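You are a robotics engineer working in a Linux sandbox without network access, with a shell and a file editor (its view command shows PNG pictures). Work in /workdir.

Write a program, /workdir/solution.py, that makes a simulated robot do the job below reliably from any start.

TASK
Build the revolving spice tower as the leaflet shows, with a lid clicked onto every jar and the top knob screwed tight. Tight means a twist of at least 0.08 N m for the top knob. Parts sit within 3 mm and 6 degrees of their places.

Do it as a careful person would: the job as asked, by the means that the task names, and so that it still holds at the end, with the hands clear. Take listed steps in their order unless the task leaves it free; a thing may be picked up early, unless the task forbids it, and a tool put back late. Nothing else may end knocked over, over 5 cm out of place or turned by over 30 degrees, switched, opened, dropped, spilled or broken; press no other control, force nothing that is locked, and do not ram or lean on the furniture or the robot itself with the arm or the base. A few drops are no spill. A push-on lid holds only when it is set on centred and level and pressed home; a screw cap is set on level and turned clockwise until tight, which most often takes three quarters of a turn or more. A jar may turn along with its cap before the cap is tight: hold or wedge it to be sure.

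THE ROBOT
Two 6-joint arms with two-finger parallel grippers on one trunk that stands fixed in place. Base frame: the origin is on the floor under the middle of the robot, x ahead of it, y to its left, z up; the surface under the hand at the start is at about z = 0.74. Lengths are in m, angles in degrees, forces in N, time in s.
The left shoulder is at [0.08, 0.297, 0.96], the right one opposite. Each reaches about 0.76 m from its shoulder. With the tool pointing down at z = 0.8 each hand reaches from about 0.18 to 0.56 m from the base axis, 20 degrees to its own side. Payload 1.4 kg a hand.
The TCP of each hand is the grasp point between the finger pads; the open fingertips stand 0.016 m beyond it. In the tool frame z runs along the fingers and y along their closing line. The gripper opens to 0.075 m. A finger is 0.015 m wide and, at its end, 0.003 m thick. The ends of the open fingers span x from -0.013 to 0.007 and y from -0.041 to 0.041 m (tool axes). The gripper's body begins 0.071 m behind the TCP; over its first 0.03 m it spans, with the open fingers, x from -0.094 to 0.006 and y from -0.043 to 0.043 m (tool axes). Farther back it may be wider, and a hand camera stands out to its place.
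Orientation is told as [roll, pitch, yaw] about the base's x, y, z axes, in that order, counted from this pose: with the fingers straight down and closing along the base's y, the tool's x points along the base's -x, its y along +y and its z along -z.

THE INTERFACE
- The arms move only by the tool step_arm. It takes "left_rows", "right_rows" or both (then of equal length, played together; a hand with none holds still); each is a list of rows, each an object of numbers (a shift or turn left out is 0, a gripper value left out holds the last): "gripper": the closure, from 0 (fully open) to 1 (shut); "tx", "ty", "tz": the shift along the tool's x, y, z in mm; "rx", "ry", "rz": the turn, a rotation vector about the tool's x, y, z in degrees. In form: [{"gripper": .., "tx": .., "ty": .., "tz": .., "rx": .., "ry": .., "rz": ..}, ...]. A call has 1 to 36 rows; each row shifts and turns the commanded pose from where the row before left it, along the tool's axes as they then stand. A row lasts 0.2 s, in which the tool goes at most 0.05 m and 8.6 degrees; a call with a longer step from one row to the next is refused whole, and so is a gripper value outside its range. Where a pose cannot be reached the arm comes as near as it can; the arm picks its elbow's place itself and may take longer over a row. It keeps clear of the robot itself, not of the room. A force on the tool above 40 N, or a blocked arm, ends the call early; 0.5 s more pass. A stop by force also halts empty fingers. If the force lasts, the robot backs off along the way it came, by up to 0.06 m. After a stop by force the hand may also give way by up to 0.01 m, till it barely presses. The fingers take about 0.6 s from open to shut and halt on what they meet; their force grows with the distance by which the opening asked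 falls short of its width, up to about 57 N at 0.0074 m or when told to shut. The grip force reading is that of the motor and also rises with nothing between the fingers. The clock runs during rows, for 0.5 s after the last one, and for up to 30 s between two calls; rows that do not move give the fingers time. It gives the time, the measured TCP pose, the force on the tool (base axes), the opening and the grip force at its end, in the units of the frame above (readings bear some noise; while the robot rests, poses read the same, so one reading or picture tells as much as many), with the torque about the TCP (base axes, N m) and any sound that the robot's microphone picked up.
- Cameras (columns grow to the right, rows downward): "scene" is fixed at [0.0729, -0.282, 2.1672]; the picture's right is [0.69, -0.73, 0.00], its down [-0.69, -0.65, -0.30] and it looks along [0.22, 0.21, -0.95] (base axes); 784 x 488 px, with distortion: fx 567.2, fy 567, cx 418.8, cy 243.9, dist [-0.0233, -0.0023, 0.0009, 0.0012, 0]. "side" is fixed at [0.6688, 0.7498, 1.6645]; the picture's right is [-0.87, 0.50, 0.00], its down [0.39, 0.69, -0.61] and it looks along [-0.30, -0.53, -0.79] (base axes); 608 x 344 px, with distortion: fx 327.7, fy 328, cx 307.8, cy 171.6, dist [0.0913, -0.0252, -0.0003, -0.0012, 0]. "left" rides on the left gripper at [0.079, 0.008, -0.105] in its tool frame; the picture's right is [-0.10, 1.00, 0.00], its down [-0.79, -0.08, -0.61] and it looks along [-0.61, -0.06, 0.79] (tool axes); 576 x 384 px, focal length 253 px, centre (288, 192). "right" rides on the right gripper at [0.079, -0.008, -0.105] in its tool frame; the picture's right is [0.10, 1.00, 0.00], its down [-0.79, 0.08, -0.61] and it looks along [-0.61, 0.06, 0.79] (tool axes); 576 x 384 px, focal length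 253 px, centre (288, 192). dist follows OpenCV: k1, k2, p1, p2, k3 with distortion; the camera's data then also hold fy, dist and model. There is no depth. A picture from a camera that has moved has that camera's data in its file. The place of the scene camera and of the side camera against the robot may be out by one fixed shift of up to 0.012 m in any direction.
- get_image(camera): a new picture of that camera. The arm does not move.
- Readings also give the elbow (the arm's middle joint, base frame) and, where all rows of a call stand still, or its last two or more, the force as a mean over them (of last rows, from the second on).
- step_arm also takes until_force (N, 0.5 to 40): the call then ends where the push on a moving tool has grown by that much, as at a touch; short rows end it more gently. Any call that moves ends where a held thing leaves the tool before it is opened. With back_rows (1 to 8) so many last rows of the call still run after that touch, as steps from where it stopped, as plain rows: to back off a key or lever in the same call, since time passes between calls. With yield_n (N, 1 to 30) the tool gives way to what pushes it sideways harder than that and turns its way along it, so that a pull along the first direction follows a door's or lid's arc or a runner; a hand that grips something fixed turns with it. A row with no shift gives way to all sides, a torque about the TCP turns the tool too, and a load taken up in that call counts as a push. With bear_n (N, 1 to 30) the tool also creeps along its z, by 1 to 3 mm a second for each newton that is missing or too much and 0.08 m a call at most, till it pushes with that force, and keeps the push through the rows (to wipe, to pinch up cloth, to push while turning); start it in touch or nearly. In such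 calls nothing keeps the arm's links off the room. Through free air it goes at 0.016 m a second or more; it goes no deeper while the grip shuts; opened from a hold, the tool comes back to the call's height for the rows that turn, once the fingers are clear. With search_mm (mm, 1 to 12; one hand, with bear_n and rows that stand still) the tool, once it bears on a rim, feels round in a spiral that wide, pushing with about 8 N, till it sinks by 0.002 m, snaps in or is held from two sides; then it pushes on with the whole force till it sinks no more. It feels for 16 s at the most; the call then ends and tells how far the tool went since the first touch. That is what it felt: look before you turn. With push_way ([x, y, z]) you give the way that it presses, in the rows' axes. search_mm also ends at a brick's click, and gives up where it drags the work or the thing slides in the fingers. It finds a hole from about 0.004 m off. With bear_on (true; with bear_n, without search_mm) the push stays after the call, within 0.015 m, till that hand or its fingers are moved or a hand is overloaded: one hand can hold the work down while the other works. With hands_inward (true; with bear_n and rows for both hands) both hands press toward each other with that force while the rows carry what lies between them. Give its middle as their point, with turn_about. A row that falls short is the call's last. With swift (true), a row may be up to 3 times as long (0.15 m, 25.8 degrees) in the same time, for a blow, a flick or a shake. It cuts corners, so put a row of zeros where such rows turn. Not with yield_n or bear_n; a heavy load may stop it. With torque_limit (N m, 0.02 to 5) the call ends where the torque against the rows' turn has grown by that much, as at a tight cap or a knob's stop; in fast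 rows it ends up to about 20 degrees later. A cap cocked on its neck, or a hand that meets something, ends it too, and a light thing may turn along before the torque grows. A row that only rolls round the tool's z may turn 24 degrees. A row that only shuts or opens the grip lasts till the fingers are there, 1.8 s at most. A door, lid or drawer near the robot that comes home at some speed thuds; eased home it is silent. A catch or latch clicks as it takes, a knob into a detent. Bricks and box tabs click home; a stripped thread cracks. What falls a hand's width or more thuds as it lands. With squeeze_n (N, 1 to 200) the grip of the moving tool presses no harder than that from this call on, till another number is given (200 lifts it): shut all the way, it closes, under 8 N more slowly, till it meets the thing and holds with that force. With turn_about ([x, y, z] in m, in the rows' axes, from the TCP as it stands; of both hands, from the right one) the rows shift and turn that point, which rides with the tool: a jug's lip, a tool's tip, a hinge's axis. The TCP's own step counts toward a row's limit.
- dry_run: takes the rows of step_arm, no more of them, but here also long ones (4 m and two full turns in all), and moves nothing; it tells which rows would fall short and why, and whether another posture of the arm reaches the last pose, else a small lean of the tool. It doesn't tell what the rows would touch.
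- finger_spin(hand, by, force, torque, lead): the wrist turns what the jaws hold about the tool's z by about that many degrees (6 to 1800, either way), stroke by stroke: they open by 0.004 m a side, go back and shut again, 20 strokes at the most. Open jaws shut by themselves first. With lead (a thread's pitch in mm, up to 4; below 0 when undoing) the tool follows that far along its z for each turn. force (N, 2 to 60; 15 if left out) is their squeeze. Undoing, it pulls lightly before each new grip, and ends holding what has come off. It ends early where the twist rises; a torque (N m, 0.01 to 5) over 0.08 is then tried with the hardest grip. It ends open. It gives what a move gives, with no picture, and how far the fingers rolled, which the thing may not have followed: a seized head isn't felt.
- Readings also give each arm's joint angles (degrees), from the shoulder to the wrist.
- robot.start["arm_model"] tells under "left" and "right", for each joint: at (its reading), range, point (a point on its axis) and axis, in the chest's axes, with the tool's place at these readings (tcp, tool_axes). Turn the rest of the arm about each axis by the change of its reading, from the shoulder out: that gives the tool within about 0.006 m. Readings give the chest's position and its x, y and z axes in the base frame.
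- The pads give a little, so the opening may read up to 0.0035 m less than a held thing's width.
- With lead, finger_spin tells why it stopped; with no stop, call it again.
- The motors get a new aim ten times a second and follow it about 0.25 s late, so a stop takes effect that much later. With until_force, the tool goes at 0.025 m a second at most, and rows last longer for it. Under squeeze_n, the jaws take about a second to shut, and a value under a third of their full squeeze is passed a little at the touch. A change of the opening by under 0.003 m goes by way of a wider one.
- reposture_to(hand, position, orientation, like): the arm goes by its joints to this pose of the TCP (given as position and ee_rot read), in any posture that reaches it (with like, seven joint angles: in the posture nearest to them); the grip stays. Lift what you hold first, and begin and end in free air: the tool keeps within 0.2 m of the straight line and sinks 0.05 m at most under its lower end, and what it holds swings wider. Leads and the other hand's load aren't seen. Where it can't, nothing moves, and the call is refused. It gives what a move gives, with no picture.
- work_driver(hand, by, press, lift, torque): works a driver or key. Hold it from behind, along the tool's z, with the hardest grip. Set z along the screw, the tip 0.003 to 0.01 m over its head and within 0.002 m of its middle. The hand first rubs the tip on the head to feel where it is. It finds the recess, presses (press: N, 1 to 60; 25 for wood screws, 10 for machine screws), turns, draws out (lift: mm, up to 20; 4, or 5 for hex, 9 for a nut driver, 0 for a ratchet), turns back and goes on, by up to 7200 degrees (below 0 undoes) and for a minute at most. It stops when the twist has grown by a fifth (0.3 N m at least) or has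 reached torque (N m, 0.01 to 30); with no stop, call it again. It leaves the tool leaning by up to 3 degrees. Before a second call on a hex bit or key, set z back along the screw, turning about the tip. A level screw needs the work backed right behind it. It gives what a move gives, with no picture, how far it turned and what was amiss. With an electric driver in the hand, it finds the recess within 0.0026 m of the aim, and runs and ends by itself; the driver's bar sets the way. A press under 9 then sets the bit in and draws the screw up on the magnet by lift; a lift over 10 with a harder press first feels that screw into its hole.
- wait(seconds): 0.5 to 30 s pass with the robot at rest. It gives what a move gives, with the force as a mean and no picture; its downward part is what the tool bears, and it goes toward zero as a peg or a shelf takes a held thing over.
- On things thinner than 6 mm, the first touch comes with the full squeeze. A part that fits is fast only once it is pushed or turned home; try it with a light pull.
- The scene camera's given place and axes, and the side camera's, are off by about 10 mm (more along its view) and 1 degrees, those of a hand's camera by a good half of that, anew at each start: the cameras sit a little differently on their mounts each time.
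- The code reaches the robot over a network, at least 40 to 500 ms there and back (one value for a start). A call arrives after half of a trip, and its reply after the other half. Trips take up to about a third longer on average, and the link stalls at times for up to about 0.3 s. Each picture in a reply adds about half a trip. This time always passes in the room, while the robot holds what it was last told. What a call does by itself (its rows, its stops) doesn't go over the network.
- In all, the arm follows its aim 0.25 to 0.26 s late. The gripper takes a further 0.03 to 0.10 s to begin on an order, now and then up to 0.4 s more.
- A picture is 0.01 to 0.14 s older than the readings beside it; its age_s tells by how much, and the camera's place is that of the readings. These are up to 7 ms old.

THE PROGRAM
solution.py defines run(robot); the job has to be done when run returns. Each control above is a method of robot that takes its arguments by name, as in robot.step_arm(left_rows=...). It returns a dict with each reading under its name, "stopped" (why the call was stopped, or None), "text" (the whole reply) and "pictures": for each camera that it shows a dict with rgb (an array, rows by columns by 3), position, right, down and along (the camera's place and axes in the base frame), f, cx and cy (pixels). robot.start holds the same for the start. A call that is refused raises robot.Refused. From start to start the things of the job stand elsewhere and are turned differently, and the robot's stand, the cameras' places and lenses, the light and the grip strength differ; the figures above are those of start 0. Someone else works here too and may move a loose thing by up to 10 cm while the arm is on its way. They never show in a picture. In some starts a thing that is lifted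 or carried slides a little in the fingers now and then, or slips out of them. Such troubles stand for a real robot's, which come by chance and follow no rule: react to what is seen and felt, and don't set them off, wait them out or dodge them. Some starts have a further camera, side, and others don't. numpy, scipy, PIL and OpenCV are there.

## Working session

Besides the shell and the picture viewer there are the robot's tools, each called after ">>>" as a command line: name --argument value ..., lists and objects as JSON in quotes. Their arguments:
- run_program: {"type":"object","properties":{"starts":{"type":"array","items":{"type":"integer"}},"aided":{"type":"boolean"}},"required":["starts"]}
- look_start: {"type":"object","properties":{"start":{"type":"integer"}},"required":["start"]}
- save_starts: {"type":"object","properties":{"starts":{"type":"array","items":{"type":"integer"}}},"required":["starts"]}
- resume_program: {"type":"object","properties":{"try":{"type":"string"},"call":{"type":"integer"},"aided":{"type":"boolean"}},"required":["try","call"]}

Start 0 reads:
t: 0.0
left_position: [0.2941, 0.2639, 0.974]
left_ee_rot: [0.2, -0.3, 0.0]
left_force: [-0.2, 0.4, 0.7]
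left_moment: [0.02, 0.01, 0.03]
left_finger_gap: 0.075
left_finger_force: 0.1
left_joint angles: [7.5, 1.6, 0.0, 104.3, 73.9, 90.2, 7.5]
left_elbow: [0.0873, 0.296, 1.224]
right_position: [0.2703, -0.0315, 0.9748]
right_ee_rot: [0.3, 0.1, 0.3]
right_force: [-0.8, -0.8, -0.5]
right_moment: [0.0, 0.02, 0.02]
right_finger_gap: 0.075
right_finger_force: 0.1
right_joint angles: [46.4, 21.5, 0.0, 80.1, 78.2, 89.7, 46.1]
right_elbow: [0.1413, -0.2149, 1.206]
chest position: [0.0001, -0.0001, 0.9598]
chest axes: [[1.0, 0.0004, 0.0], [-0.0004, 1.0, 0.0], [0.0, 0.0, 1.0]]
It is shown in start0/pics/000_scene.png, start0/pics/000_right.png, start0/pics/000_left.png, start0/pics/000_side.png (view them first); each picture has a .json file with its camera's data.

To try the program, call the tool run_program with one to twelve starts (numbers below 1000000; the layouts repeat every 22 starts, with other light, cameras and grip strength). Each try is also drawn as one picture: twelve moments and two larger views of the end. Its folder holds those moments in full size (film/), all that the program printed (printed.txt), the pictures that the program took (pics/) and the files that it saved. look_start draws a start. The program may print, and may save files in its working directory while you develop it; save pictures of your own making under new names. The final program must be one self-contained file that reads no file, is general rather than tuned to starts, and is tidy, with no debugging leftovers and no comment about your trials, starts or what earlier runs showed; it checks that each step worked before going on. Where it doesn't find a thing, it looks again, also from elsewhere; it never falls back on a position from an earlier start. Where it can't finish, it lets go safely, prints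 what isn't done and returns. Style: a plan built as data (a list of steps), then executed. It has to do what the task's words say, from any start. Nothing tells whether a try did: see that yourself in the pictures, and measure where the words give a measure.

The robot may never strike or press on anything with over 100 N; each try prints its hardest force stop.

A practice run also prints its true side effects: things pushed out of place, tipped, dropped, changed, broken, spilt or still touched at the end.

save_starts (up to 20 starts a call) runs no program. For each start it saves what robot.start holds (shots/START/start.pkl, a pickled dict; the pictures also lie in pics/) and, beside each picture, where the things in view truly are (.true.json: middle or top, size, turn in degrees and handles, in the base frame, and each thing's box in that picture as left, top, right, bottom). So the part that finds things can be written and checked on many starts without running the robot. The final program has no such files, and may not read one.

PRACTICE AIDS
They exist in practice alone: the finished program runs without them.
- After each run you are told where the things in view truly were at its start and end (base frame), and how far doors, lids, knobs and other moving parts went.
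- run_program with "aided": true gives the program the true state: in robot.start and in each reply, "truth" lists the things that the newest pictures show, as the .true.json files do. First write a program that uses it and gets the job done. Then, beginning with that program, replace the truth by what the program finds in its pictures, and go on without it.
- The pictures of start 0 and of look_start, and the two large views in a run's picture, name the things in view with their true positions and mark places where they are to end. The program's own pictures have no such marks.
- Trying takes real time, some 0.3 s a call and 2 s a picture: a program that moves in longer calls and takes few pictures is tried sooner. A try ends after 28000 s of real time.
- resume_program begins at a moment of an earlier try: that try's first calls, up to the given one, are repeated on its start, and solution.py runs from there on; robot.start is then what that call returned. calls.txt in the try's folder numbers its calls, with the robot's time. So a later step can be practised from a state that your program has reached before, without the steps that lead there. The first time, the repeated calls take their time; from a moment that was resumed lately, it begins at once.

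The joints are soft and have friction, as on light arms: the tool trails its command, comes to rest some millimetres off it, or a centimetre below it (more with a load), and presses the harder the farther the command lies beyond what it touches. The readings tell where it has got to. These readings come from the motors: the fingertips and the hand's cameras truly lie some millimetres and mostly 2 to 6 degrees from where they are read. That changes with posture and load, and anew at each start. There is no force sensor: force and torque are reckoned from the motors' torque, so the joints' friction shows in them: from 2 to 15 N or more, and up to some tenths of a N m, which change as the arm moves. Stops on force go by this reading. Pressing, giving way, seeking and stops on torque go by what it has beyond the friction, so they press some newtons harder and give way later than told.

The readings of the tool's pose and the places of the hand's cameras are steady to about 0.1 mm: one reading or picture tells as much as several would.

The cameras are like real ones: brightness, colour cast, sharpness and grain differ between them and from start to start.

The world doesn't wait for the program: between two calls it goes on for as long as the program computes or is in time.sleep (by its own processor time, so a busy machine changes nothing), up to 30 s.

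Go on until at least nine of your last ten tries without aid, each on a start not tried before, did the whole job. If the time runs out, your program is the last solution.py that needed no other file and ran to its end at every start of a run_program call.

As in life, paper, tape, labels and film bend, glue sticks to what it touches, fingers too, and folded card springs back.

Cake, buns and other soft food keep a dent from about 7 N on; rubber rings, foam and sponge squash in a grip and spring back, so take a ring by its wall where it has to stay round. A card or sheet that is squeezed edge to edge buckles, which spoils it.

```bash
cd /workdir && ls -laR . | head -60 && for f in start0/pics/*.json; do echo $f; cat $f; echo; done
```

```text
.:
total 16
drwxr-xr-x  4 agent agent 4096 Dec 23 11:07 .
drwxr-xr-x 22 root  root  4096 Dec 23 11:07 ..
drwxr-xr-x  2 agent agent 4096 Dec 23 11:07 pics
drwxr-xr-x  3 agent agent 4096 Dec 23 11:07 start0

./pics:
total 8
drwxr-xr-x 2 agent agent 4096 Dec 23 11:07 .
drwxr-xr-x 4 agent agent 4096 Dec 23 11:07 ..

./start0:
total 12
drwxr-xr-x 3 agent agent 4096 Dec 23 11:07 .
drwxr-xr-x 4 agent agent 4096 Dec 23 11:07 ..
drwxr-xr-x 2 agent agent 4096 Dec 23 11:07 pics

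./start0/pics:
total 1540
drwxr-xr-x 2 agent agent   4096 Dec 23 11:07 .
drwxr-xr-x 3 agent agent   4096 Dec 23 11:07 ..
-rw-r--r-- 1 agent agent    199 Jan  1  1970 000_left.json
-rw-r--r-- 1 agent agent 322563 Jan  1  1970 000_left.png
-rw-r--r-- 1 agent agent    196 Jan  1  1970 000_right.json
-rw-r--r-- 1 agent agent 351369 Jan  1  1970 000_right.png
-rw-r--r-- 1 agent agent    275 Jan  1  1970 000_scene.json
-rw-r--r-- 1 agent agent 556851 Jan  1  1970 000_scene.png
-rw-r--r-- 1 agent agent    277 Jan  1  1970 000_side.json
-rw-r--r-- 1 agent agent 317278 Jan  1  1970 000_side.png
start0/pics/000_left.json
{"position": [0.2153, 0.2711, 1.0784], "right": [0.0972, 0.9953, 0.0038], "down": [0.7838, -0.0788, 0.6161], "along": [0.6134, -0.0569, -0.7877], "f": 253.4, "cx": 288.0, "cy": 192.0, "age_s": 0.024}
start0/pics/000_right.json
{"position": [0.1908, -0.0416, 1.0788], "right": [-0.1035, 0.9946, 0.0065], "down": [0.7873, 0.078, 0.6117], "along": [0.6079, 0.0685, -0.791], "f": 253.4, "cx": 288.0, "cy": 192.0, "age_s": 0.03}
start0/pics/000_scene.json
{"position": [0.0729, -0.282, 2.1672], "right": [0.6866, -0.727, 0.0], "down": [-0.6928, -0.6543, -0.3031], "along": [0.2204, 0.2081, -0.953], "f": 567.2, "cx": 418.8, "cy": 243.9, "fy": 567.0, "dist": [-0.0233, -0.0023, 0.0009, 0.0012, 0], "model": "radial", "age_s": 0.045}
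start0/pics/000_side.json
{"position": [0.6688, 0.7498, 1.6645], "right": [-0.8687, 0.4953, 0.0], "down": [0.3913, 0.6863, -0.613], "along": [-0.3037, -0.5325, -0.7901], "f": 327.7, "cx": 307.8, "cy": 171.6, "fy": 328.0, "dist": [0.0913, -0.0252, -0.0003, -0.0012, 0], "model": "radial", "age_s": 0.044}
```

View /workdir/start0/pics/000_scene.png

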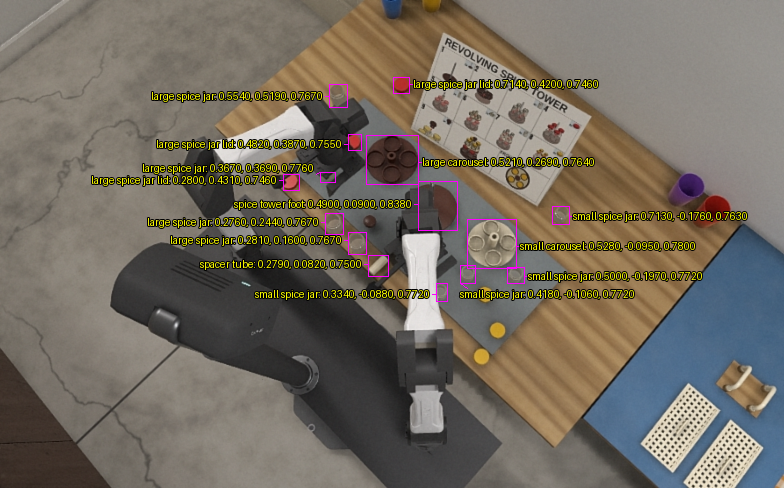

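View /workdir/start0/pics/000_right.png

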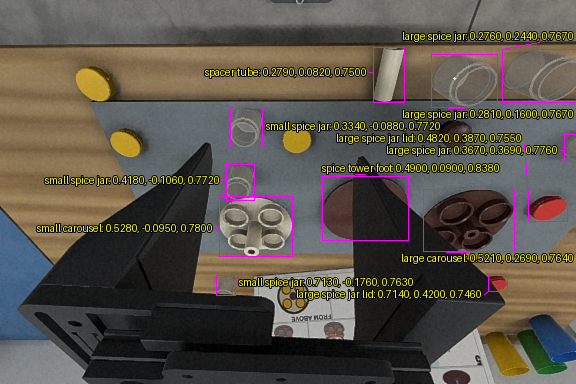

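View /workdir/start0/pics/000_left.png

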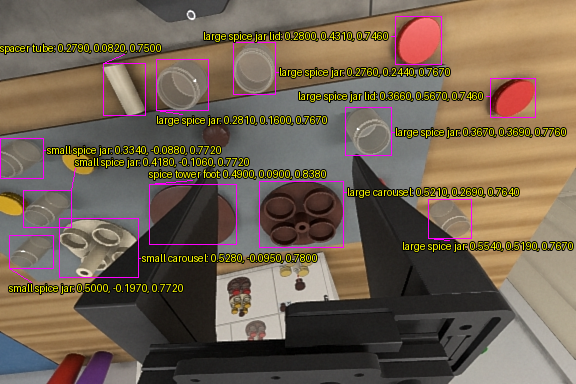

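View /workdir/start0/pics/000_side.png

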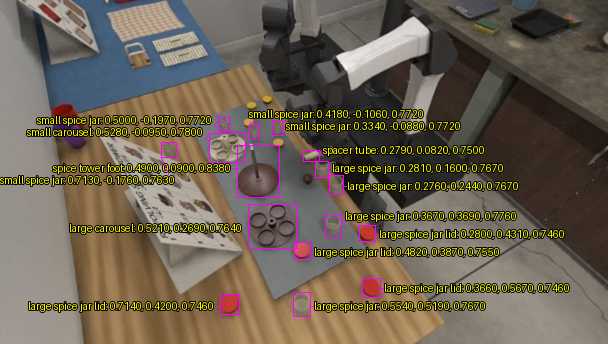

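>>> save_starts --starts '[0,1,2,3,4,5,6,7,8,9,10,11]'

```text
shots/0: start.pkl, pics/000_scene.true.json, pics/000_right.true.json, pics/000_left.true.json, pics/000_side.true.json
shots/1: start.pkl, pics/000_scene.true.json, pics/000_right.true.json, pics/000_left.true.json, pics/000_side.true.json
shots/2: start.pkl, pics/000_scene.true.json, pics/000_right.true.json, pics/000_left.true.json, pics/000_side.true.json
shots/3: start.pkl, pics/000_scene.true.json, pics/000_right.true.json, pics/000_left.true.json, pics/000_side.true.json
shots/4: start.pkl, pics/000_scene.true.json, pics/000_right.true.json, pics/000_left.true.json, pics/000_side.true.json
shots/5: start.pkl, pics/000_scene.true.json, pics/000_right.true.json, pics/000_left.true.json, pics/000_side.true.json
shots/6: start.pkl, pics/000_scene.true.json, pics/000_right.true.json, pics/000_left.true.json, pics/000_side.true.json
shots/7: start.pkl, pics/000_scene.true.json, pics/000_right.true.json, pics/000_left.true.json, pics/000_side.true.json
shots/8: start.pkl, pics/000_scene.true.json, pics/000_right.true.json, pics/000_left.true.json, pics/000_side.true.json
shots/9: start.pkl, pics/000_scene.true.json, pics/000_right.true.json, pics/000_left.true.json, pics/000_side.true.json
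shots/10: start.pkl, pics/000_scene.true.json, pics/000_right.true.json, pics/000_left.true.json, pics/000_side.true.json
shots/11: start.pkl, pics/000_scene.true.json, pics/000_right.true.json, pics/000_left.true.json, pics/000_side.true.json
```

```bash
cd /workdir && ls -R shots | head -40; nproc; free -g; python3 -c "import sys,cv2,scipy,numpy;print(sys.version,cv2.__version__,scipy.__version__,numpy.__version__)"; pip list 2>/dev/null
```

```text
shots:
0
1
10
11
2
3
4
5
6
7
8
9

shots/0:
pics
start.pkl

shots/0/pics:
000_left.json
000_left.png
000_left.true.json
000_right.json
000_right.png
000_right.true.json
000_scene.json
000_scene.png
000_scene.true.json
000_side.json
000_side.png
000_side.true.json

shots/1:
pics
start.pkl

shots/1/pics:
000_left.json
000_left.png
000_left.true.json
2
               total        used        free      shared  buff/cache   available
Mem:               3           0           3           0           0           3
Swap:              0           0           0
3.13.15 (main, Aug  5 2026, 12:25:43) [GCC 15.3.0] 4.12.0 1.16.1 2.3.5
```

>>> save_starts --starts '[12,13,14,15,16,17,18,19,20,21]'

```text
shots/12: start.pkl, pics/000_scene.true.json, pics/000_right.true.json, pics/000_left.true.json, pics/000_side.true.json
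shots/13: start.pkl, pics/000_scene.true.json, pics/000_right.true.json, pics/000_left.true.json, pics/000_side.true.json
shots/14: start.pkl, pics/000_scene.true.json, pics/000_right.true.json, pics/000_left.true.json, pics/000_side.true.json
shots/15: start.pkl, pics/000_scene.true.json, pics/000_right.true.json, pics/000_left.true.json, pics/000_side.true.json
shots/16: start.pkl, pics/000_scene.true.json, pics/000_right.true.json, pics/000_left.true.json, pics/000_side.true.json
shots/17: start.pkl, pics/000_scene.true.json, pics/000_right.true.json, pics/000_left.true.json, pics/000_side.true.json
shots/18: start.pkl, pics/000_scene.true.json, pics/000_right.true.json, pics/000_left.true.json, pics/000_side.true.json
shots/19: start.pkl, pics/000_scene.true.json, pics/000_right.true.json, pics/000_left.true.json, pics/000_side.true.json
shots/20: start.pkl, pics/000_scene.true.json, pics/000_right.true.json, pics/000_left.true.json, pics/000_side.true.json
shots/21: start.pkl, pics/000_scene.true.json, pics/000_right.true.json, pics/000_left.true.json, pics/000_side.true.json
```

```bash
cd /workdir && cat shots/0/pics/000_scene.true.json; echo; python3 -c "
import pickle
s=pickle.load(open('shots/0/start.pkl','rb'))
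for k,v in s.items():
    if k=='pictures':
        for c,p in v.items():
            print(c,{a:(b if a!='rgb' else b.shape) for a,b in p.items()})
    else: print(k,repr(v))
"
```

```text
{"time_s": 0.0, "things": [{"name": "spice tower foot", "centre": [0.49, 0.09, 0.838], "size": [0.14, 0.14, 0.178], "yaw": -90.0, "tilt": 0, "foot_top_z": [0.749, 0.927], "box": [418, 181, 457, 230]}, {"name": "large carousel", "centre": [0.521, 0.269, 0.764], "size": [0.146, 0.146, 0.03], "yaw": -2.0, "tilt": 0, "foot_top_z": [0.749, 0.779], "box": [366, 135, 418, 184]}, {"name": "large spice jar", "centre": [0.281, 0.16, 0.767], "size": [0.044, 0.044, 0.055], "yaw": -78.0, "tilt": 0, "foot_top_z": [0.74, 0.795], "box": [348, 232, 366, 254]}, {"name": "large spice jar", "centre": [0.367, 0.369, 0.776], "size": [0.044, 0.044, 0.055], "yaw": -16.0, "tilt": 0, "foot_top_z": [0.749, 0.804], "box": [320, 172, 335, 182]}, {"name": "large spice jar", "centre": [0.276, 0.244, 0.767], "size": [0.044, 0.044, 0.055], "yaw": -97.0, "tilt": 0, "foot_top_z": [0.74, 0.795], "box": [325, 213, 343, 234]}, {"name": "large spice jar", "centre": [0.554, 0.519, 0.767], "size": [0.044, 0.044, 0.055], "yaw": 14.0, "tilt": 0, "foot_top_z": [0.74, 0.795], "box": [329, 84, 347, 107]}, {"name": "small carousel", "centre": [0.528, -0.095, 0.78], "size": [0.13, 0.13, 0.062], "yaw": -90.0, "tilt": 0, "foot_top_z": [0.749, 0.811], "box": [467, 219, 516, 268]}, {"name": "small spice jar", "centre": [0.5, -0.197, 0.772], "size": [0.036, 0.036, 0.046], "yaw": 18.0, "tilt": 0, "foot_top_z": [0.749, 0.795], "box": [507, 267, 524, 283]}, {"name": "small spice jar", "centre": [0.418, -0.106, 0.772], "size": [0.036, 0.036, 0.046], "yaw": 117.0, "tilt": 0, "foot_top_z": [0.749, 0.795], "box": [460, 265, 475, 283]}, {"name":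 "small spice jar", "centre": [0.334, -0.088, 0.772], "size": [0.036, 0.036, 0.046], "yaw": 115.0, "tilt": 0, "foot_top_z": [0.749, 0.795], "box": [436, 283, 447, 301]}, {"name": "small spice jar", "centre": [0.713, -0.176, 0.763], "size": [0.036, 0.036, 0.046], "yaw": 163.0, "tilt": 0, "foot_top_z": [0.74, 0.786], "box": [552, 206, 569, 224]}, {"name": "spacer tube", "centre": [0.279, 0.082, 0.75], "size": [0.022, 0.022, 0.055], "yaw": 89.0, "tilt": 90, "foot_top_z": [0.736, 0.765], "box": [368, 255, 388, 276]}, {"name": "large spice jar lid", "centre": [0.366, 0.567, 0.746], "size": [0.046, 0.046, 0.013], "yaw": -6.0, "tilt": 0, "foot_top_z": [0.74, 0.753]}, {"name": "large spice jar lid", "centre": [0.714, 0.42, 0.746], "size": [0.046, 0.046, 0.013], "yaw": 68.0, "tilt": 0, "foot_top_z": [0.74, 0.753], "box": [393, 77, 409, 93]}, {"name": "large spice jar lid", "centre": [0.28, 0.431, 0.746], "size": [0.046, 0.046, 0.013], "yaw": -116.0, "tilt": 0, "foot_top_z": [0.74, 0.753], "box": [283, 174, 299, 190]}, {"name": "large spice jar lid", "centre": [0.482, 0.387, 0.755], "size": [0.046, 0.046, 0.013], "yaw": 102.0, "tilt": 0, "foot_top_z": [0.749, 0.762], "box": [348, 134, 361, 150]}]}
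stopped None
text 't: 0.0\nleft_position: [0.2941, 0.2639, 0.974]\nleft_ee_rot: [0.2, -0.3, 0.0]\nleft_force: [-0.2, 0.4, 0.7]\nleft_moment: [0.02, 0.01, 0.03]\nleft_finger_gap: 0.075\nleft_finger_force: 0.1\nleft_joint angles: [7.5, 1.6, 0.0, 104.3, 73.9, 90.2, 7.5]\nleft_elbow: [0.0873, 0.296, 1.224]\nright_position: [0.2703, -0.0315, 0.9748]\nright_ee_rot: [0.3, 0.1, 0.3]\nright_force: [-0.8, -0.8, -0.5]\nright_moment: [0.0, 0.02, 0.02]\nright_finger_gap: 0.075\nright_finger_force: 0.1\nright_joint angles: [46.4, 21.5, 0.0, 80.1, 78.2, 89.7, 46.1]\nright_elbow: [0.1413, -0.2149, 1.206]\nchest position: [0.0001, -0.0001, 0.9598]\nchest axes: [[1.0, 0.0004, 0.0], [-0.0004, 1.0, 0.0], [0.0, 0.0, 1.0]]'
t 0.0
left_position [0.2941, 0.2639, 0.974]
left_ee_rot [0.2, -0.3, 0.0]
left_force [-0.2, 0.4, 0.7]
left_moment [0.02, 0.01, 0.03]
left_finger_gap 0.075
left_finger_force 0.1
left_joint angles [7.5, 1.6, 0.0, 104.3, 73.9, 90.2, 7.5]
left_elbow [0.0873, 0.296, 1.224]
right_position [0.2703, -0.0315, 0.9748]
right_ee_rot [0.3, 0.1, 0.3]
right_force [-0.8, -0.8, -0.5]
right_moment [0.0, 0.02, 0.02]
right_finger_gap 0.075
right_finger_force 0.1
right_joint angles [46.4, 21.5, 0.0, 80.1, 78.2, 89.7, 46.1]
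right_elbow [0.1413, -0.2149, 1.206]
chest position [0.0001, -0.0001, 0.9598]
chest axes [[1.0, 0.0004, 0.0], [-0.0004, 1.0, 0.0], [0.0, 0.0, 1.0]]
scene {'position': array([ 0.0729, -0.282 ,  2.1672]), 'right': array([ 0.6866, -0.727 ,  0.    ]), 'down': array([-0.6928, -0.6543, -0.3031]), 'along': array([ 0.2204,  0.2081, -0.953 ]), 'f': 567.2, 'cx': 418.8, 'cy': 243.9, 'fy': 567.0, 'dist': array([-0.0233, -0.0023,  0.0009,  0.0012,  0.    ]), 'model': 'radial', 'age_s': 0.045, 'rgb': (488, 784, 3)}
right {'position': array([ 0.1908, -0.0416,  1.0788]), 'right': array([-0.1035,  0.9946,  0.0065]), 'down': array([0.7873, 0.078 , 0.6117]), 'along': array([ 0.6079,  0.0685, -0.791 ]), 'f': 253.4, 'cx': 288.0, 'cy': 192.0, 'age_s': 0.03, 'rgb': (384, 576, 3)}
left {'position': array([0.2153, 0.2711, 1.0784]), 'right': array([0.0972, 0.9953, 0.0038]), 'down': array([ 0.7838, -0.0788,  0.6161]), 'along': array([ 0.6134, -0.0569, -0.7877]), 'f': 253.4, 'cx': 288.0, 'cy': 192.0, 'age_s': 0.024, 'rgb': (384, 576, 3)}
side {'position': array([0.6688, 0.7498, 1.6645]), 'right': array([-0.8687,  0.4953,  0.    ]), 'down': array([ 0.3913,  0.6863, -0.613 ]), 'along': array([-0.3037, -0.5325, -0.7901]), 'f': 327.7, 'cx': 307.8, 'cy': 171.6, 'fy': 328.0, 'dist': array([ 0.0913, -0.0252, -0.0003, -0.0012,  0.    ]), 'model': 'radial', 'age_s': 0.044, 'rgb': (344, 608, 3)}
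arm_model {'left': {'at': [7.52, 1.65, 0.0, 104.25, 73.85, 90.18, 7.53], 'range': [[-148.0, 173.0], [-88.0, 118.0], [0.0, 0.0], [2.0, 175.0], [-88.0, 88.0], [2.0, 178.0], [-118.0, 118.0]], 'point': [[0.06, 0.3, -0.0409], [0.0798, 0.2974, 0.0], [0.0798, 0.2974, 0.0], [0.0873, 0.2964, 0.2639], [0.3372, 0.2634, 0.2545], [0.3767, 0.2582, 0.1806], [0.3377, 0.2634, 0.1452]], 'axis': [[0.0, 0.0, -1.0], [0.1309, 0.9914, 0.0], [0.0, 0.0, 0.0], [0.1309, 0.9914, 0.0], [0.1309, 0.9914, 0.0], [0.9914, -0.1309, 0.0043], [-0.0047, -0.0026, 1.0]], 'slides': [False, False, False, False, False, False, False], 'tcp': [0.2943, 0.2638, 0.014], 'tool_axes': [[-1.0, -0.0002, -0.0047], [-0.0002, 1.0, 0.0026], [0.0047, 0.0026, -1.0]]}, 'right': {'at': [46.42, 21.53, 0.0, 80.1, 78.19, 89.7, 46.09], 'range': [[-148.0, 173.0], [-88.0, 118.0], [0.0, 0.0], [2.0, 175.0], [-88.0, 88.0], [2.0, 178.0], [-118.0, 118.0]], 'point': [[0.06, -0.3, -0.0409], [0.0738, -0.2855, 0.0], [0.0738, -0.2855, 0.0], [0.1406, -0.2153, 0.2456], [0.3144, -0.0327, 0.2549], [0.3418, -0.004, 0.181], [0.3145, -0.0324, 0.1456]], 'axis': [[0.0, 0.0, 1.0], [-0.7244, 0.6894, 0.0], [0.0, 0.0, 0.0], [-0.7244, 0.6894, 0.0], [-0.7244, 0.6894, 0.0], [-0.6894, -0.7244, -0.003], [-0.0017, 0.0058, -1.0]], 'slides': [False, False, False, False, False, False, False], 'tcp': [0.2702, -0.0318, 0.0147], 'tool_axes': [[-1.0, -0.0057, 0.0017], [-0.0057, 1.0, 0.0058], [-0.0017, 0.0058, -1.0]]}}
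```

View /workdir/shots/0/pics/000_scene.png

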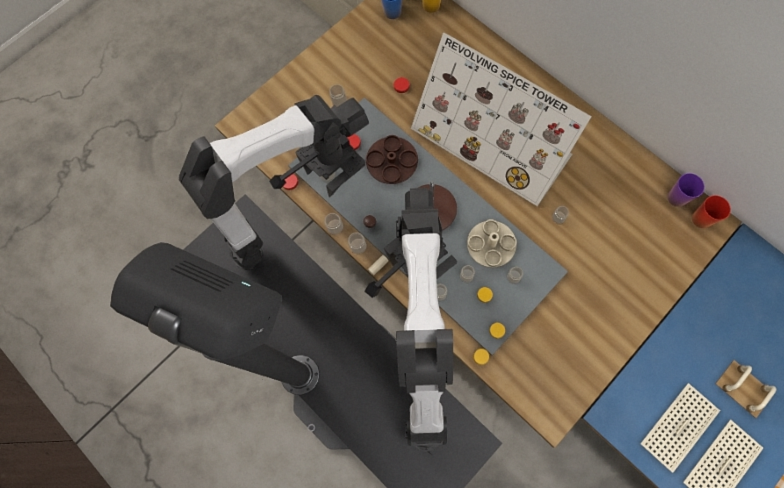

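```bash
cd /workdir && mkdir -p dev && cat > dev/summ.py <<'E'
import json,glob,pickle,numpy as np
for s in range(22):
    things={}
    for f in glob.glob(f'shots/{s}/pics/*.true.json'):
        for t in json.load(open(f))['things']:
            things[(t['name'],tuple(t['centre']))]=t
    st=pickle.load(open(f'shots/{s}/start.pkl','rb'))
    print('==',s,list(st['pictures']),[p['rgb'].shape[:2] for p in st['pictures'].values()],st['pictures']['scene']['position'],st['pictures']['scene']['f'],st['pictures']['left']['f'],st['chest position'],st['left_position'],st['right_position'])
    by={}
    for (n,c),t in sorted(things.items()):
        by.setdefault((n,tuple(t['size'])),[]).append((c[0],c[1],t['foot_top_z'][0])+((t['yaw'],t['tilt']) if 'jar' not in n else ()))
    for k,v in by.items(): print('  ',k,v)
E
python3 dev/summ.py | cut -c1-260 | head -120
python3 - <<'E'
from PIL import Image
for part in range(2):
    ims=[Image.open(f'/workdir/shots/{s}/pics/000_scene.png').convert('RGB') for s in range(1+part*6,7+part*6)]
    W=Image.new('RGB',(1600,1500))
    for i,im in enumerate(ims): W.paste(im,((i%2)*800,(i//2)*500))
    W.save(f'/workdir/dev/m{part}.png')
E
```

```text
== 0 ['scene', 'right', 'left', 'side'] [(488, 784), (384, 576), (384, 576), (344, 608)] [ 0.0729 -0.282   2.1672] 567.2 253.4 [0.0001, -0.0001, 0.9598] [0.2941, 0.2639, 0.974] [0.2703, -0.0315, 0.9748]
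   ('large carousel', (0.146, 0.146, 0.03)) [(0.521, 0.269, 0.749, -2.0, 0)]
   ('large spice jar', (0.044, 0.044, 0.055)) [(0.276, 0.244, 0.74), (0.281, 0.16, 0.74), (0.367, 0.369, 0.749), (0.554, 0.519, 0.74)]
   ('large spice jar lid', (0.046, 0.046, 0.013)) [(0.28, 0.431, 0.74), (0.366, 0.567, 0.74), (0.482, 0.387, 0.749), (0.714, 0.42, 0.74)]
   ('small carousel', (0.13, 0.13, 0.062)) [(0.528, -0.095, 0.749, -90.0, 0)]
   ('small spice jar', (0.036, 0.036, 0.046)) [(0.334, -0.088, 0.749), (0.418, -0.106, 0.749), (0.5, -0.197, 0.749), (0.713, -0.176, 0.74)]
   ('spacer tube', (0.022, 0.022, 0.055)) [(0.279, 0.082, 0.736, 89.0, 90)]
   ('spice tower foot', (0.14, 0.14, 0.178)) [(0.49, 0.09, 0.749, -90.0, 0)]
== 1 ['scene', 'right', 'left', 'side'] [(488, 784), (384, 576), (384, 576), (344, 608)] [0.1845 0.1502 1.901 ] 511.2 253.4 [-0.0001, -0.0001, 0.9599] [0.3082, 0.3392, 1.0001] [0.3095, -0.3726, 0.9722]
   ('large carousel', (0.146, 0.146, 0.03)) [(0.523, 0.302, 0.749, 84.0, 0)]
   ('large spice jar', (0.044, 0.044, 0.055)) [(0.258, 0.217, 0.73), (0.283, 0.491, 0.74), (0.287, 0.367, 0.74), (0.327, 0.073, 0.749)]
   ('large spice jar lid', (0.046, 0.046, 0.013)) [(0.361, 0.526, 0.74), (0.458, 0.538, 0.74), (0.627, 0.465, 0.738), (0.71, 0.363, 0.74)]
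   ('small carousel', (0.13, 0.13, 0.062)) [(0.528, -0.095, 0.749, -90.0, 0)]
   ('small spice jar', (0.036, 0.036, 0.046)) [(0.259, -0.145, 0.732), (0.292, -0.022, 0.74), (0.309, -0.333, 0.74), (0.521, -0.199, 0.749)]
   ('spacer tube', (0.022, 0.022, 0.055)) [(0.278, -0.21, 0.74, -85.0, 0)]
   ('spice tower foot', (0.14, 0.14, 0.178)) [(0.49, 0.09, 0.749, -90.0, 0)]
== 2 ['scene', 'right', 'left', 'side'] [(488, 784), (384, 576), (384, 576), (344, 608)] [0.2737 0.0997 1.8565] 542.4 253.4 [0.0, -0.0, 0.9598] [0.2792, 0.1825, 1.008] [0.29, -0.4227, 0.9719]
   ('large carousel', (0.146, 0.146, 0.03)) [(0.578, 0.225, 0.749, -90.0, 0)]
   ('large spice jar', (0.044, 0.044, 0.055)) [(0.333, 0.079, 0.74), (0.424, 0.156, 0.749), (0.643, 0.47, 0.74), (0.794, 0.344, 0.74)]
   ('large spice jar lid', (0.046, 0.046, 0.013)) [(0.331, 0.418, 0.74), (0.413, 0.437, 0.74), (0.421, 0.226, 0.749), (0.438, 0.348, 0.749)]
   ('small carousel', (0.13, 0.13, 0.062)) [(0.556, -0.149, 0.749, 10.0, 0)]
   ('small spice jar', (0.036, 0.036, 0.046)) [(0.341, -0.386, 0.74), (0.431, -0.425, 0.74), (0.549, -0.431, 0.74), (0.734, -0.318, 0.74)]
   ('spacer tube', (0.022, 0.022, 0.055)) [(0.318, -0.118, 0.74, 178.0, 0)]
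   ('spice tower foot', (0.14, 0.14, 0.178)) [(0.569, 0.034, 0.749, -109.0, 0)]
== 3 ['scene', 'right', 'left', 'side'] [(488, 784), (384, 576), (384, 576), (344, 608)] [ 0.0809 -0.1839  1.8066] 530.1 253.4 [0.0001, -0.0002, 0.96] [0.3344, 0.2104, 0.9742] [0.2654, -0.0675, 0.9737]
   ('large carousel', (0.146, 0.146, 0.03)) [(0.478, 0.225, 0.749, -90.0, 0)]
   ('large spice jar', (0.044, 0.044, 0.055)) [(0.214, 0.055, 0.74), (0.226, 0.2, 0.74), (0.238, 0.287, 0.737), (0.342, 0.214, 0.749)]
   ('large spice jar lid', (0.046, 0.046, 0.013)) [(0.225, 0.377, 0.74), (0.457, 0.502, 0.74), (0.495, 0.368, 0.749), (0.639, 0.318, 0.74)]
   ('small carousel', (0.13, 0.13, 0.062)) [(0.478, -0.145, 0.749, -90.0, 0)]
   ('small spice jar', (0.036, 0.036, 0.046)) [(0.23, -0.081, 0.74), (0.311, -0.403, 0.74), (0.317, 0.079, 0.749), (0.503, -0.266, 0.749)]
   ('spacer tube', (0.022, 0.022, 0.055)) [(0.232, -0.14, 0.74, -151.0, 0)]
   ('spice tower foot', (0.14, 0.14, 0.178)) [(0.44, 0.04, 0.749, -90.0, 0)]
== 4 ['scene', 'right', 'left', 'side'] [(488, 784), (384, 576), (384, 576), (344, 608)] [ 0.8937 -0.0511  2.1366] 680.5 253.4 [0.0001, 0.0001, 0.9601] [0.3167, 0.102, 0.976] [0.2987, -0.1482, 0.9754]
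   ('large carousel', (0.146, 0.146, 0.03)) [(0.578, 0.175, 0.749, -90.0, 0)]
   ('large spice jar', (0.044, 0.044, 0.055)) [(0.317, 0.23, 0.74), (0.323, 0.114, 0.74), (0.335, 0.022, 0.74), (0.419, 0.429, 0.74)]
   ('large spice jar lid', (0.046, 0.046, 0.013)) [(0.401, 0.31, 0.749), (0.432, 0.229, 0.749), (0.435, 0.122, 0.749), (0.57, 0.424, 0.74)]
   ('small carousel', (0.13, 0.13, 0.062)) [(0.578, -0.195, 0.749, -90.0, 0)]
   ('small spice jar', (0.036, 0.036, 0.046)) [(0.328, -0.227, 0.74), (0.339, -0.156, 0.738), (0.405, -0.488, 0.74), (0.546, -0.472, 0.74)]
   ('spacer tube', (0.022, 0.022, 0.055)) [(0.471, -0.21, 0.749, -1.0, 0)]
   ('spice tower foot', (0.14, 0.14, 0.178)) [(0.56, -0.026, 0.749, 158.0, 0)]
== 5 ['scene', 'right', 'left', 'side'] [(488, 784), (384, 576), (384, 576), (344, 608)] [0.2706 0.1258 1.8319] 566.6 253.4 [0.0001, -0.0001, 0.9598] [0.2962, 0.1522, 1.0115] [0.2609, -0.4635, 0.9719]
   ('large carousel', (0.146, 0.146, 0.03)) [(0.578, 0.175, 0.749, -90.0, 0)]
   ('large spice jar', (0.044, 0.044, 0.055)) [(0.338, -0.092, 0.738), (0.419, 0.016, 0.749), (0.462, 0.191, 0.749), (0.563, 0.341, 0.749)]
   ('large spice jar lid', (0.046, 0.046, 0.013)) [(0.317, 0.26, 0.74), (0.491, 0.289, 0.749), (0.522, 0.431, 0.74), (0.659, 0.315, 0.749)]
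   ('small carousel', (0.13, 0.13, 0.062)) [(0.578, -0.195, 0.749, -90.0, 0)]
   ('small spice jar', (0.036, 0.036, 0.046)) [(0.363, 0.045, 0.749), (0.46, -0.2, 0.749), (0.492, -0.322, 0.749), (0.766, -0.272, 0.74)]
   ('spacer tube', (0.022, 0.022, 0.055)) [(0.314, 0.004, 0.74, -34.0, 0)]
   ('spice tower foot', (0.14, 0.14, 0.178)) [(0.54, -0.01, 0.749, -90.0, 0)]
== 6 ['scene', 'right', 'left', 'side'] [(488, 784), (384, 576), (384, 576), (344, 608)] [ 0.2823 -0.2323  1.8644] 520.9 253.4 [-0.0001, 0.0001, 0.96] [0.2786, 0.4397, 0.9716] [0.2871, -0.1697, 0.9956]
   ('large carousel', (0.146, 0.146, 0.03)) [(0.533, 0.11, 0.749, -7.0, 0)]
   ('large spice jar', (0.044, 0.044, 0.055)) [(0.328, 0.22, 0.74), (0.345, -0.104, 0.738), (0.454, 0.238, 0.749), (0.74, 0.241, 0.74)]
   ('large spice jar lid', (0.046, 0.046, 0.013)) [(0.336, 0.304, 0.74), (0.466, 0.329, 0.739), (0.557, 0.292, 0.749), (0.649, 0.411, 0.74)]
   ('small carousel', (0.13, 0.13, 0.062)) [(0.701, -0.442, 0.739, 5.0, 5)]
   ('small spice jar', (0.036, 0.036, 0.046)) [(0.31, -0.42, 0.735), (0.322, -0.248, 0.74), (0.329, 0.047, 0.74), (0.56, -0.535, 0.74)]
   ('spacer tube', (0.022, 0.022, 0.055)) [(0.404, 0.076, 0.749, 7.0, 0)]
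   ('spice tower foot', (0.14, 0.14, 0.178)) [(0.54, -0.06, 0.749, -90.0, 0)]
== 7 ['scene', 'right', 'left', 'side'] [(488, 784), (384, 576), (384, 576), (344, 608)] [ 0.8121 -0.0237  2.1769] 680.5 253.4 [0.0001, 0.0002, 0.96] [0.3147, 0.1065, 0.9765] [0.3088, -0.1241, 0.9751]
   ('large carousel', (0.146, 0.146, 0.03)) [(0.521, 0.262, 0.749, -91.0, 0)]
   ('large spice jar', (0.044, 0.044, 0.055)) [(0.279, 0.26, 0.74), (0.286, 0.181, 0.74), (0.363, 0.242, 0.749), (0.376, 0.516, 0.74)]
   ('large spice jar lid', (0.046, 0.046, 0.013)) [(0.383, 0.175, 0.749), (0.425, 0.419, 0.749), (0.604, 0.48, 0.74), (0.697, 0.343, 0.74)]
   ('small carousel', (0.13, 0.13, 0.062)) [(0.528, -0.145, 0.749, -90.0, 0)]
   ('small spice jar', (0.036, 0.036, 0.046)) [(0.358, 0.086, 0.749), (0.444, -0.247, 0.749), (0.677, -0.226, 0.74), (0.689, -0.324, 0.74)]
   ('spacer tube', (0.022, 0.022, 0.055)) [(0.276, 0.357, 0.736, 95.0, 90)]
   ('spice tower foot', (0.14, 0.14, 0.178)) [(0.526, 0.044, 0.749, 168.0, 0)]
== 8 ['scene', 'right', 'left', 'side'] [(488, 784), (384, 576), (384, 576), (344, 608)] [0.8148 0.1853 2.1595] 623.9 253.4 [-0.0, -0.0001, 0.96] [0.3004, 0.1443, 0.9745] [0.2655, -0.4579, 1.0229]
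   ('large carousel', (0.146, 0.146, 0.03)) [(0.556, 0.117, 0.749, -7.0, 0)]
   ('large spice jar', (0.044, 0.044, 0.055)) [(0.323, 0.027, 0.74), (0.401, 0.159, 0.749), (0.45, 0.318, 0.749), (0.525, 0.28, 0.749)]
   ('large spice jar lid', (0.046, 0.046, 0.013)) [(0.358, 0.393, 0.74), (0.379, 0.237, 0.749), (0.571, 0.413, 0.74), (0.741, 0.315, 0.74)]
   ('small carousel', (0.13, 0.13, 0.062)) [(0.577, -0.278, 0.749, -22.0, 0)]
   ('small spice jar', (0.036, 0.036, 0.046)) [(0.328, -0.07, 0.74), (0.334, -0.498, 0.733), (0.396, -0.013, 0.749), (0.412, -0.369, 0.749)]
   ('spacer tube', (0.022, 0.022, 0.055)) [(0.328, 0.096, 0.74, -164.0, 0)]
   ('spice tower foot', (0.14, 0.14, 0.178)) [(0.54, -0.06, 0.749, -90.0, 0)]
== 9 ['scene', 'right', 'left', 'side'] [(488, 784), (384, 576), (384, 576), (344, 608)] [0.0093 0.118  2.2101] 680.5 253.4 [0.0001, -0.0, 0.9599] [0.3255, 0.2251, 0.9737] [0.2926, -0.4191, 0.972]
   ('large carousel', (0.146, 0.146, 0.03)) [(0.578, 0.225, 0.749, -90.0, 0)]
   ('large spice jar', (0.044, 0.044, 0.055)) [(0.331, 0.202, 0.74), (0.378, 0.377, 0.749), (0.433, 0.489, 0.74), (0.549, 0.37, 0.749)]
   ('large spice jar lid', (0.046, 0.046, 0.013)) [(0.353, 0.474, 0.74), (0.438, 0.199, 0.749), (0.51, 0.519, 0.74), (0.735, 0.384, 0.74)]
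   ('small carousel', (0.13, 0.13, 0.062)) [(0.578, -0.145, 0.749, -90.0, 0)]
   ('small spice jar', (0.036, 0.036, 0.046)) [(0.339, -0.037, 0.74), (0.342, -0.105, 0.74), (0.369, -0.39, 0.74), (0.471, -0.167, 0.749)]
   ('spacer tube', (0.022, 0.022, 0.055)) [(0.344, 0.255, 0.74, -95.0, 0)]
   ('spice tower foot', (0.14, 0.14, 0.178)) [(0.54, 0.04, 0.749, -90.0, 0)]
== 10 ['scene', 'right', 'left', 'side'] [(488, 784), (384, 576), (384, 576), (344, 608)] [ 0.5062 -0.1585  2.2187] 678.9 253.4 [-0.0, 0.0001, 0.9598] [0.2411, 0.4859, 0.9725] [0.3122, -0.1204, 0.9749]
   ('large carousel', (0.146, 0.146, 0.03)) [(0.478, 0.325, 0.749, -90.0, 0)]
   ('large spice jar', (0.044, 0.044, 0.055)) [(0.268, 0.328, 0.749), (0.297, 0.433, 0.749), (0.305, 0.255, 0.749), (0.577, 0.448, 0.738)]
   ('large spice jar lid', (0.046, 0.046, 0.013)) [(0.277, 0.59, 0.74), (0.311, 0.171, 0.749), (0.319, 0.509, 0.749), (0.481, 0.555, 0.74)]
   ('small carousel', (0.13, 0.13, 0.062)) [(0.452, -0.07, 0.749, -140.0, 0)]
   ('small spice jar', (0.036, 0.036, 0.046)) [(0.235, 0.223, 0.74), (0.316, -0.178, 0.749), (0.628, -0.087, 0.74), (0.641, -0.258, 0.74)]
   ('spacer tube', (0.022, 0.022, 0.055)) [(0.326, 0.334, 0.749, -159.0, 0)]
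   ('spice tower foot', (0.14, 0.14, 0.178)) [(0.44, 0.14, 0.749, -90.0, 0)]
== 11 ['scene', 'right', 'left', 'side'] [(488, 784), (384, 576), (384, 576), (344, 608)] [ 0.8015 -0.1138  2.2205] 598.1 253.4 [-0.0001, 0.0001, 0.9599] [0.3313, 0.2134, 0.9741] [0.3047, -0.1345, 0.9744]
   ('large carousel', (0.146, 0.146, 0.03)) [(0.578, 0.225, 0.749, -90.0, 0)]
   ('large spice jar', (0.044, 0.044, 0.055)) [(0.336, 0.397, 0.738), (0.363, 0.493, 0.74), (0.422, 0.295, 0.749), (0.443, 0.393, 0.749)]
   ('large spice jar lid', (0.046, 0.046, 0.013)) [(0.334, 0.273, 0.74), (0.457, 0.226, 0.749), (0.551, 0.516, 0.74), (0.676, 0.351, 0.738)]
   ('small carousel', (0.13, 0.13, 0.062)) [(0.578, -0.145, 0.749, -90.0, 0)]
   ('small spice jar', (0.036, 0.036, 0.046)) [(0.335, 0.15, 0.74), (0.446, -0.408, 0.74), (0.681, -0.408, 0.74), (0.721, -0.246, 0.74)]
   ('spacer tube', (0.022, 0.022, 0.055)) [(0.324, 0.004, 0.736, -95.0, 90)]
   ('spice tower foot', (0.14, 0.14, 0.178)) [(0.54, 0.04, 0.749, -90.0, 0)]
== 12 ['scene', 'right', 'left', 'side'] [(488, 784), (384, 576), (384, 576), (344, 608)] [ 0.2019 -0.3     1.8426] 451.6 253.4 [-0.0, 0.0001, 0.96] [0.2967, 0.4058, 0.9736] [0.325, -0.2223, 0.9752]
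   ('large carousel', (0.146, 0.146, 0.03)) [(0.528, 0.075, 0.749, -90.0, 0)]
   ('large spice jar', (0.044, 0.044, 0.055)) [(0.262, 0.098, 0.734), (0.35, 0.21, 0.749), (0.617, 0.358, 0.74), (0.693, 0.136, 0.74)]
   ('large spice jar lid', (0.046, 0.046, 0.013)) [(0.379, 0.347, 0.74), (0.427, 0.158, 0.749), (0.494, 0.278, 0.739), (0.532, 0.202, 0.749)]
   ('small carousel', (0.13, 0.13, 0.062)) [(0.528, -0.295, 0.749, -90.0, 0)]
   ('small spice jar', (0.036, 0.036, 0.046)) [(0.273, -0.281, 0.74), (0.273, -0.109, 0.74), (0.414, -0.397, 0.749), (0.523, -0.458, 0.749)]
   ('spacer tube', (0.022, 0.022, 0.055)) [(0.34, 0.015, 0.749, -96.0, 0)]
   ('spice tower foot', (0.14, 0.14, 0.178)) [(0.526, -0.107, 0.749, 90.0, 0)]
== 13 ['scene', 'right', 'left', 'side'] [(488, 784), (384, 576), (384, 576), (344, 608)] [ 0.5626 -0.024   2.2135] 564.9 253.4 [0.0, -0.0001, 0.9599] [0.1722, 0.5324, 0.973] [0.2705, -0.0156, 0.9755]
   ('large carousel', (0.146, 0.146, 0.03)) [(0.478, 0.425, 0.749, -90.0, 0)]
   ('large spice jar', (0.044, 0.044, 0.055)) [(0.231, 0.341, 0.74), (0.234, 0.543, 0.74), (0.286, 0.671, 0.74), (0.351, 0.431, 0.749)]
   ('large spice jar lid', (0.046, 0.046, 0.013)) [(0.221, 0.459, 0.74), (0.353, 0.546, 0.749), (0.451, 0.7, 0.74), (0.648, 0.618, 0.74)]
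   ('small carousel', (0.13, 0.13, 0.062)) [(0.48, 0.005, 0.749, -88.0, 0)]
   ('small spice jar', (0.036, 0.036, 0.046)) [(0.24, 0.193, 0.74), (0.241, -0.083, 0.737), (0.362, -0.235, 0.74), (0.577, -0.178, 0.74)]
   ('spacer tube', (0.022, 0.022, 0.055)) [(0.427, 0.11, 0.749, -48.0, 0)]
   ('spice tower foot', (0.14, 0.14, 0.178)) [(0.428, 0.229, 0.749, -111.0, 0)]
== 14 ['scene', 'right', 'left', 'side'] [(488, 784), (384, 576), (384, 576), (344, 608)] [ 0.3052 -0.3535  1.8579] 545.4 253.4 [-0.0, 0.0, 0.9599] [0.3074, 0.3846, 0.9733] [0.3218, -0.277, 1.0011]
   ('large carousel', (0.146, 0.146, 0.03)) [(0.628, 0.075, 0.749, -90.0, 0)]
   ('large spice jar', (0.044, 0.044, 0.055)) [(0.368, -0.131, 0.74), (0.385, 0.062, 0.737), (0.444, 0.175, 0.749), (0.758, 0.335, 0.74)]
   ('large spice jar lid', (0.046, 0.046, 0.013)) [(0.485, 0.095, 0.749), (0.52, 0.365, 0.74), (0.543, 0.21, 0.749), (0.769, 0.138, 0.74)]
   ('small carousel', (0.13, 0.13, 0.062)) [(0.641, -0.283, 0.749, -99.0, 0)]
   ('small spice jar', (0.036, 0.036, 0.046)) [(0.375, -0.466, 0.74), (0.452, -0.3, 0.749), (0.66, -0.559, 0.74), (0.729, -0.395, 0.737)]
   ('spacer tube', (0.022, 0.022, 0.055)) [(0.534, -0.293, 0.749, 105.0, 0)]
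   ('spice tower foot', (0.14, 0.14, 0.178)) [(0.59, -0.11, 0.749, -90.0, 0)]
```

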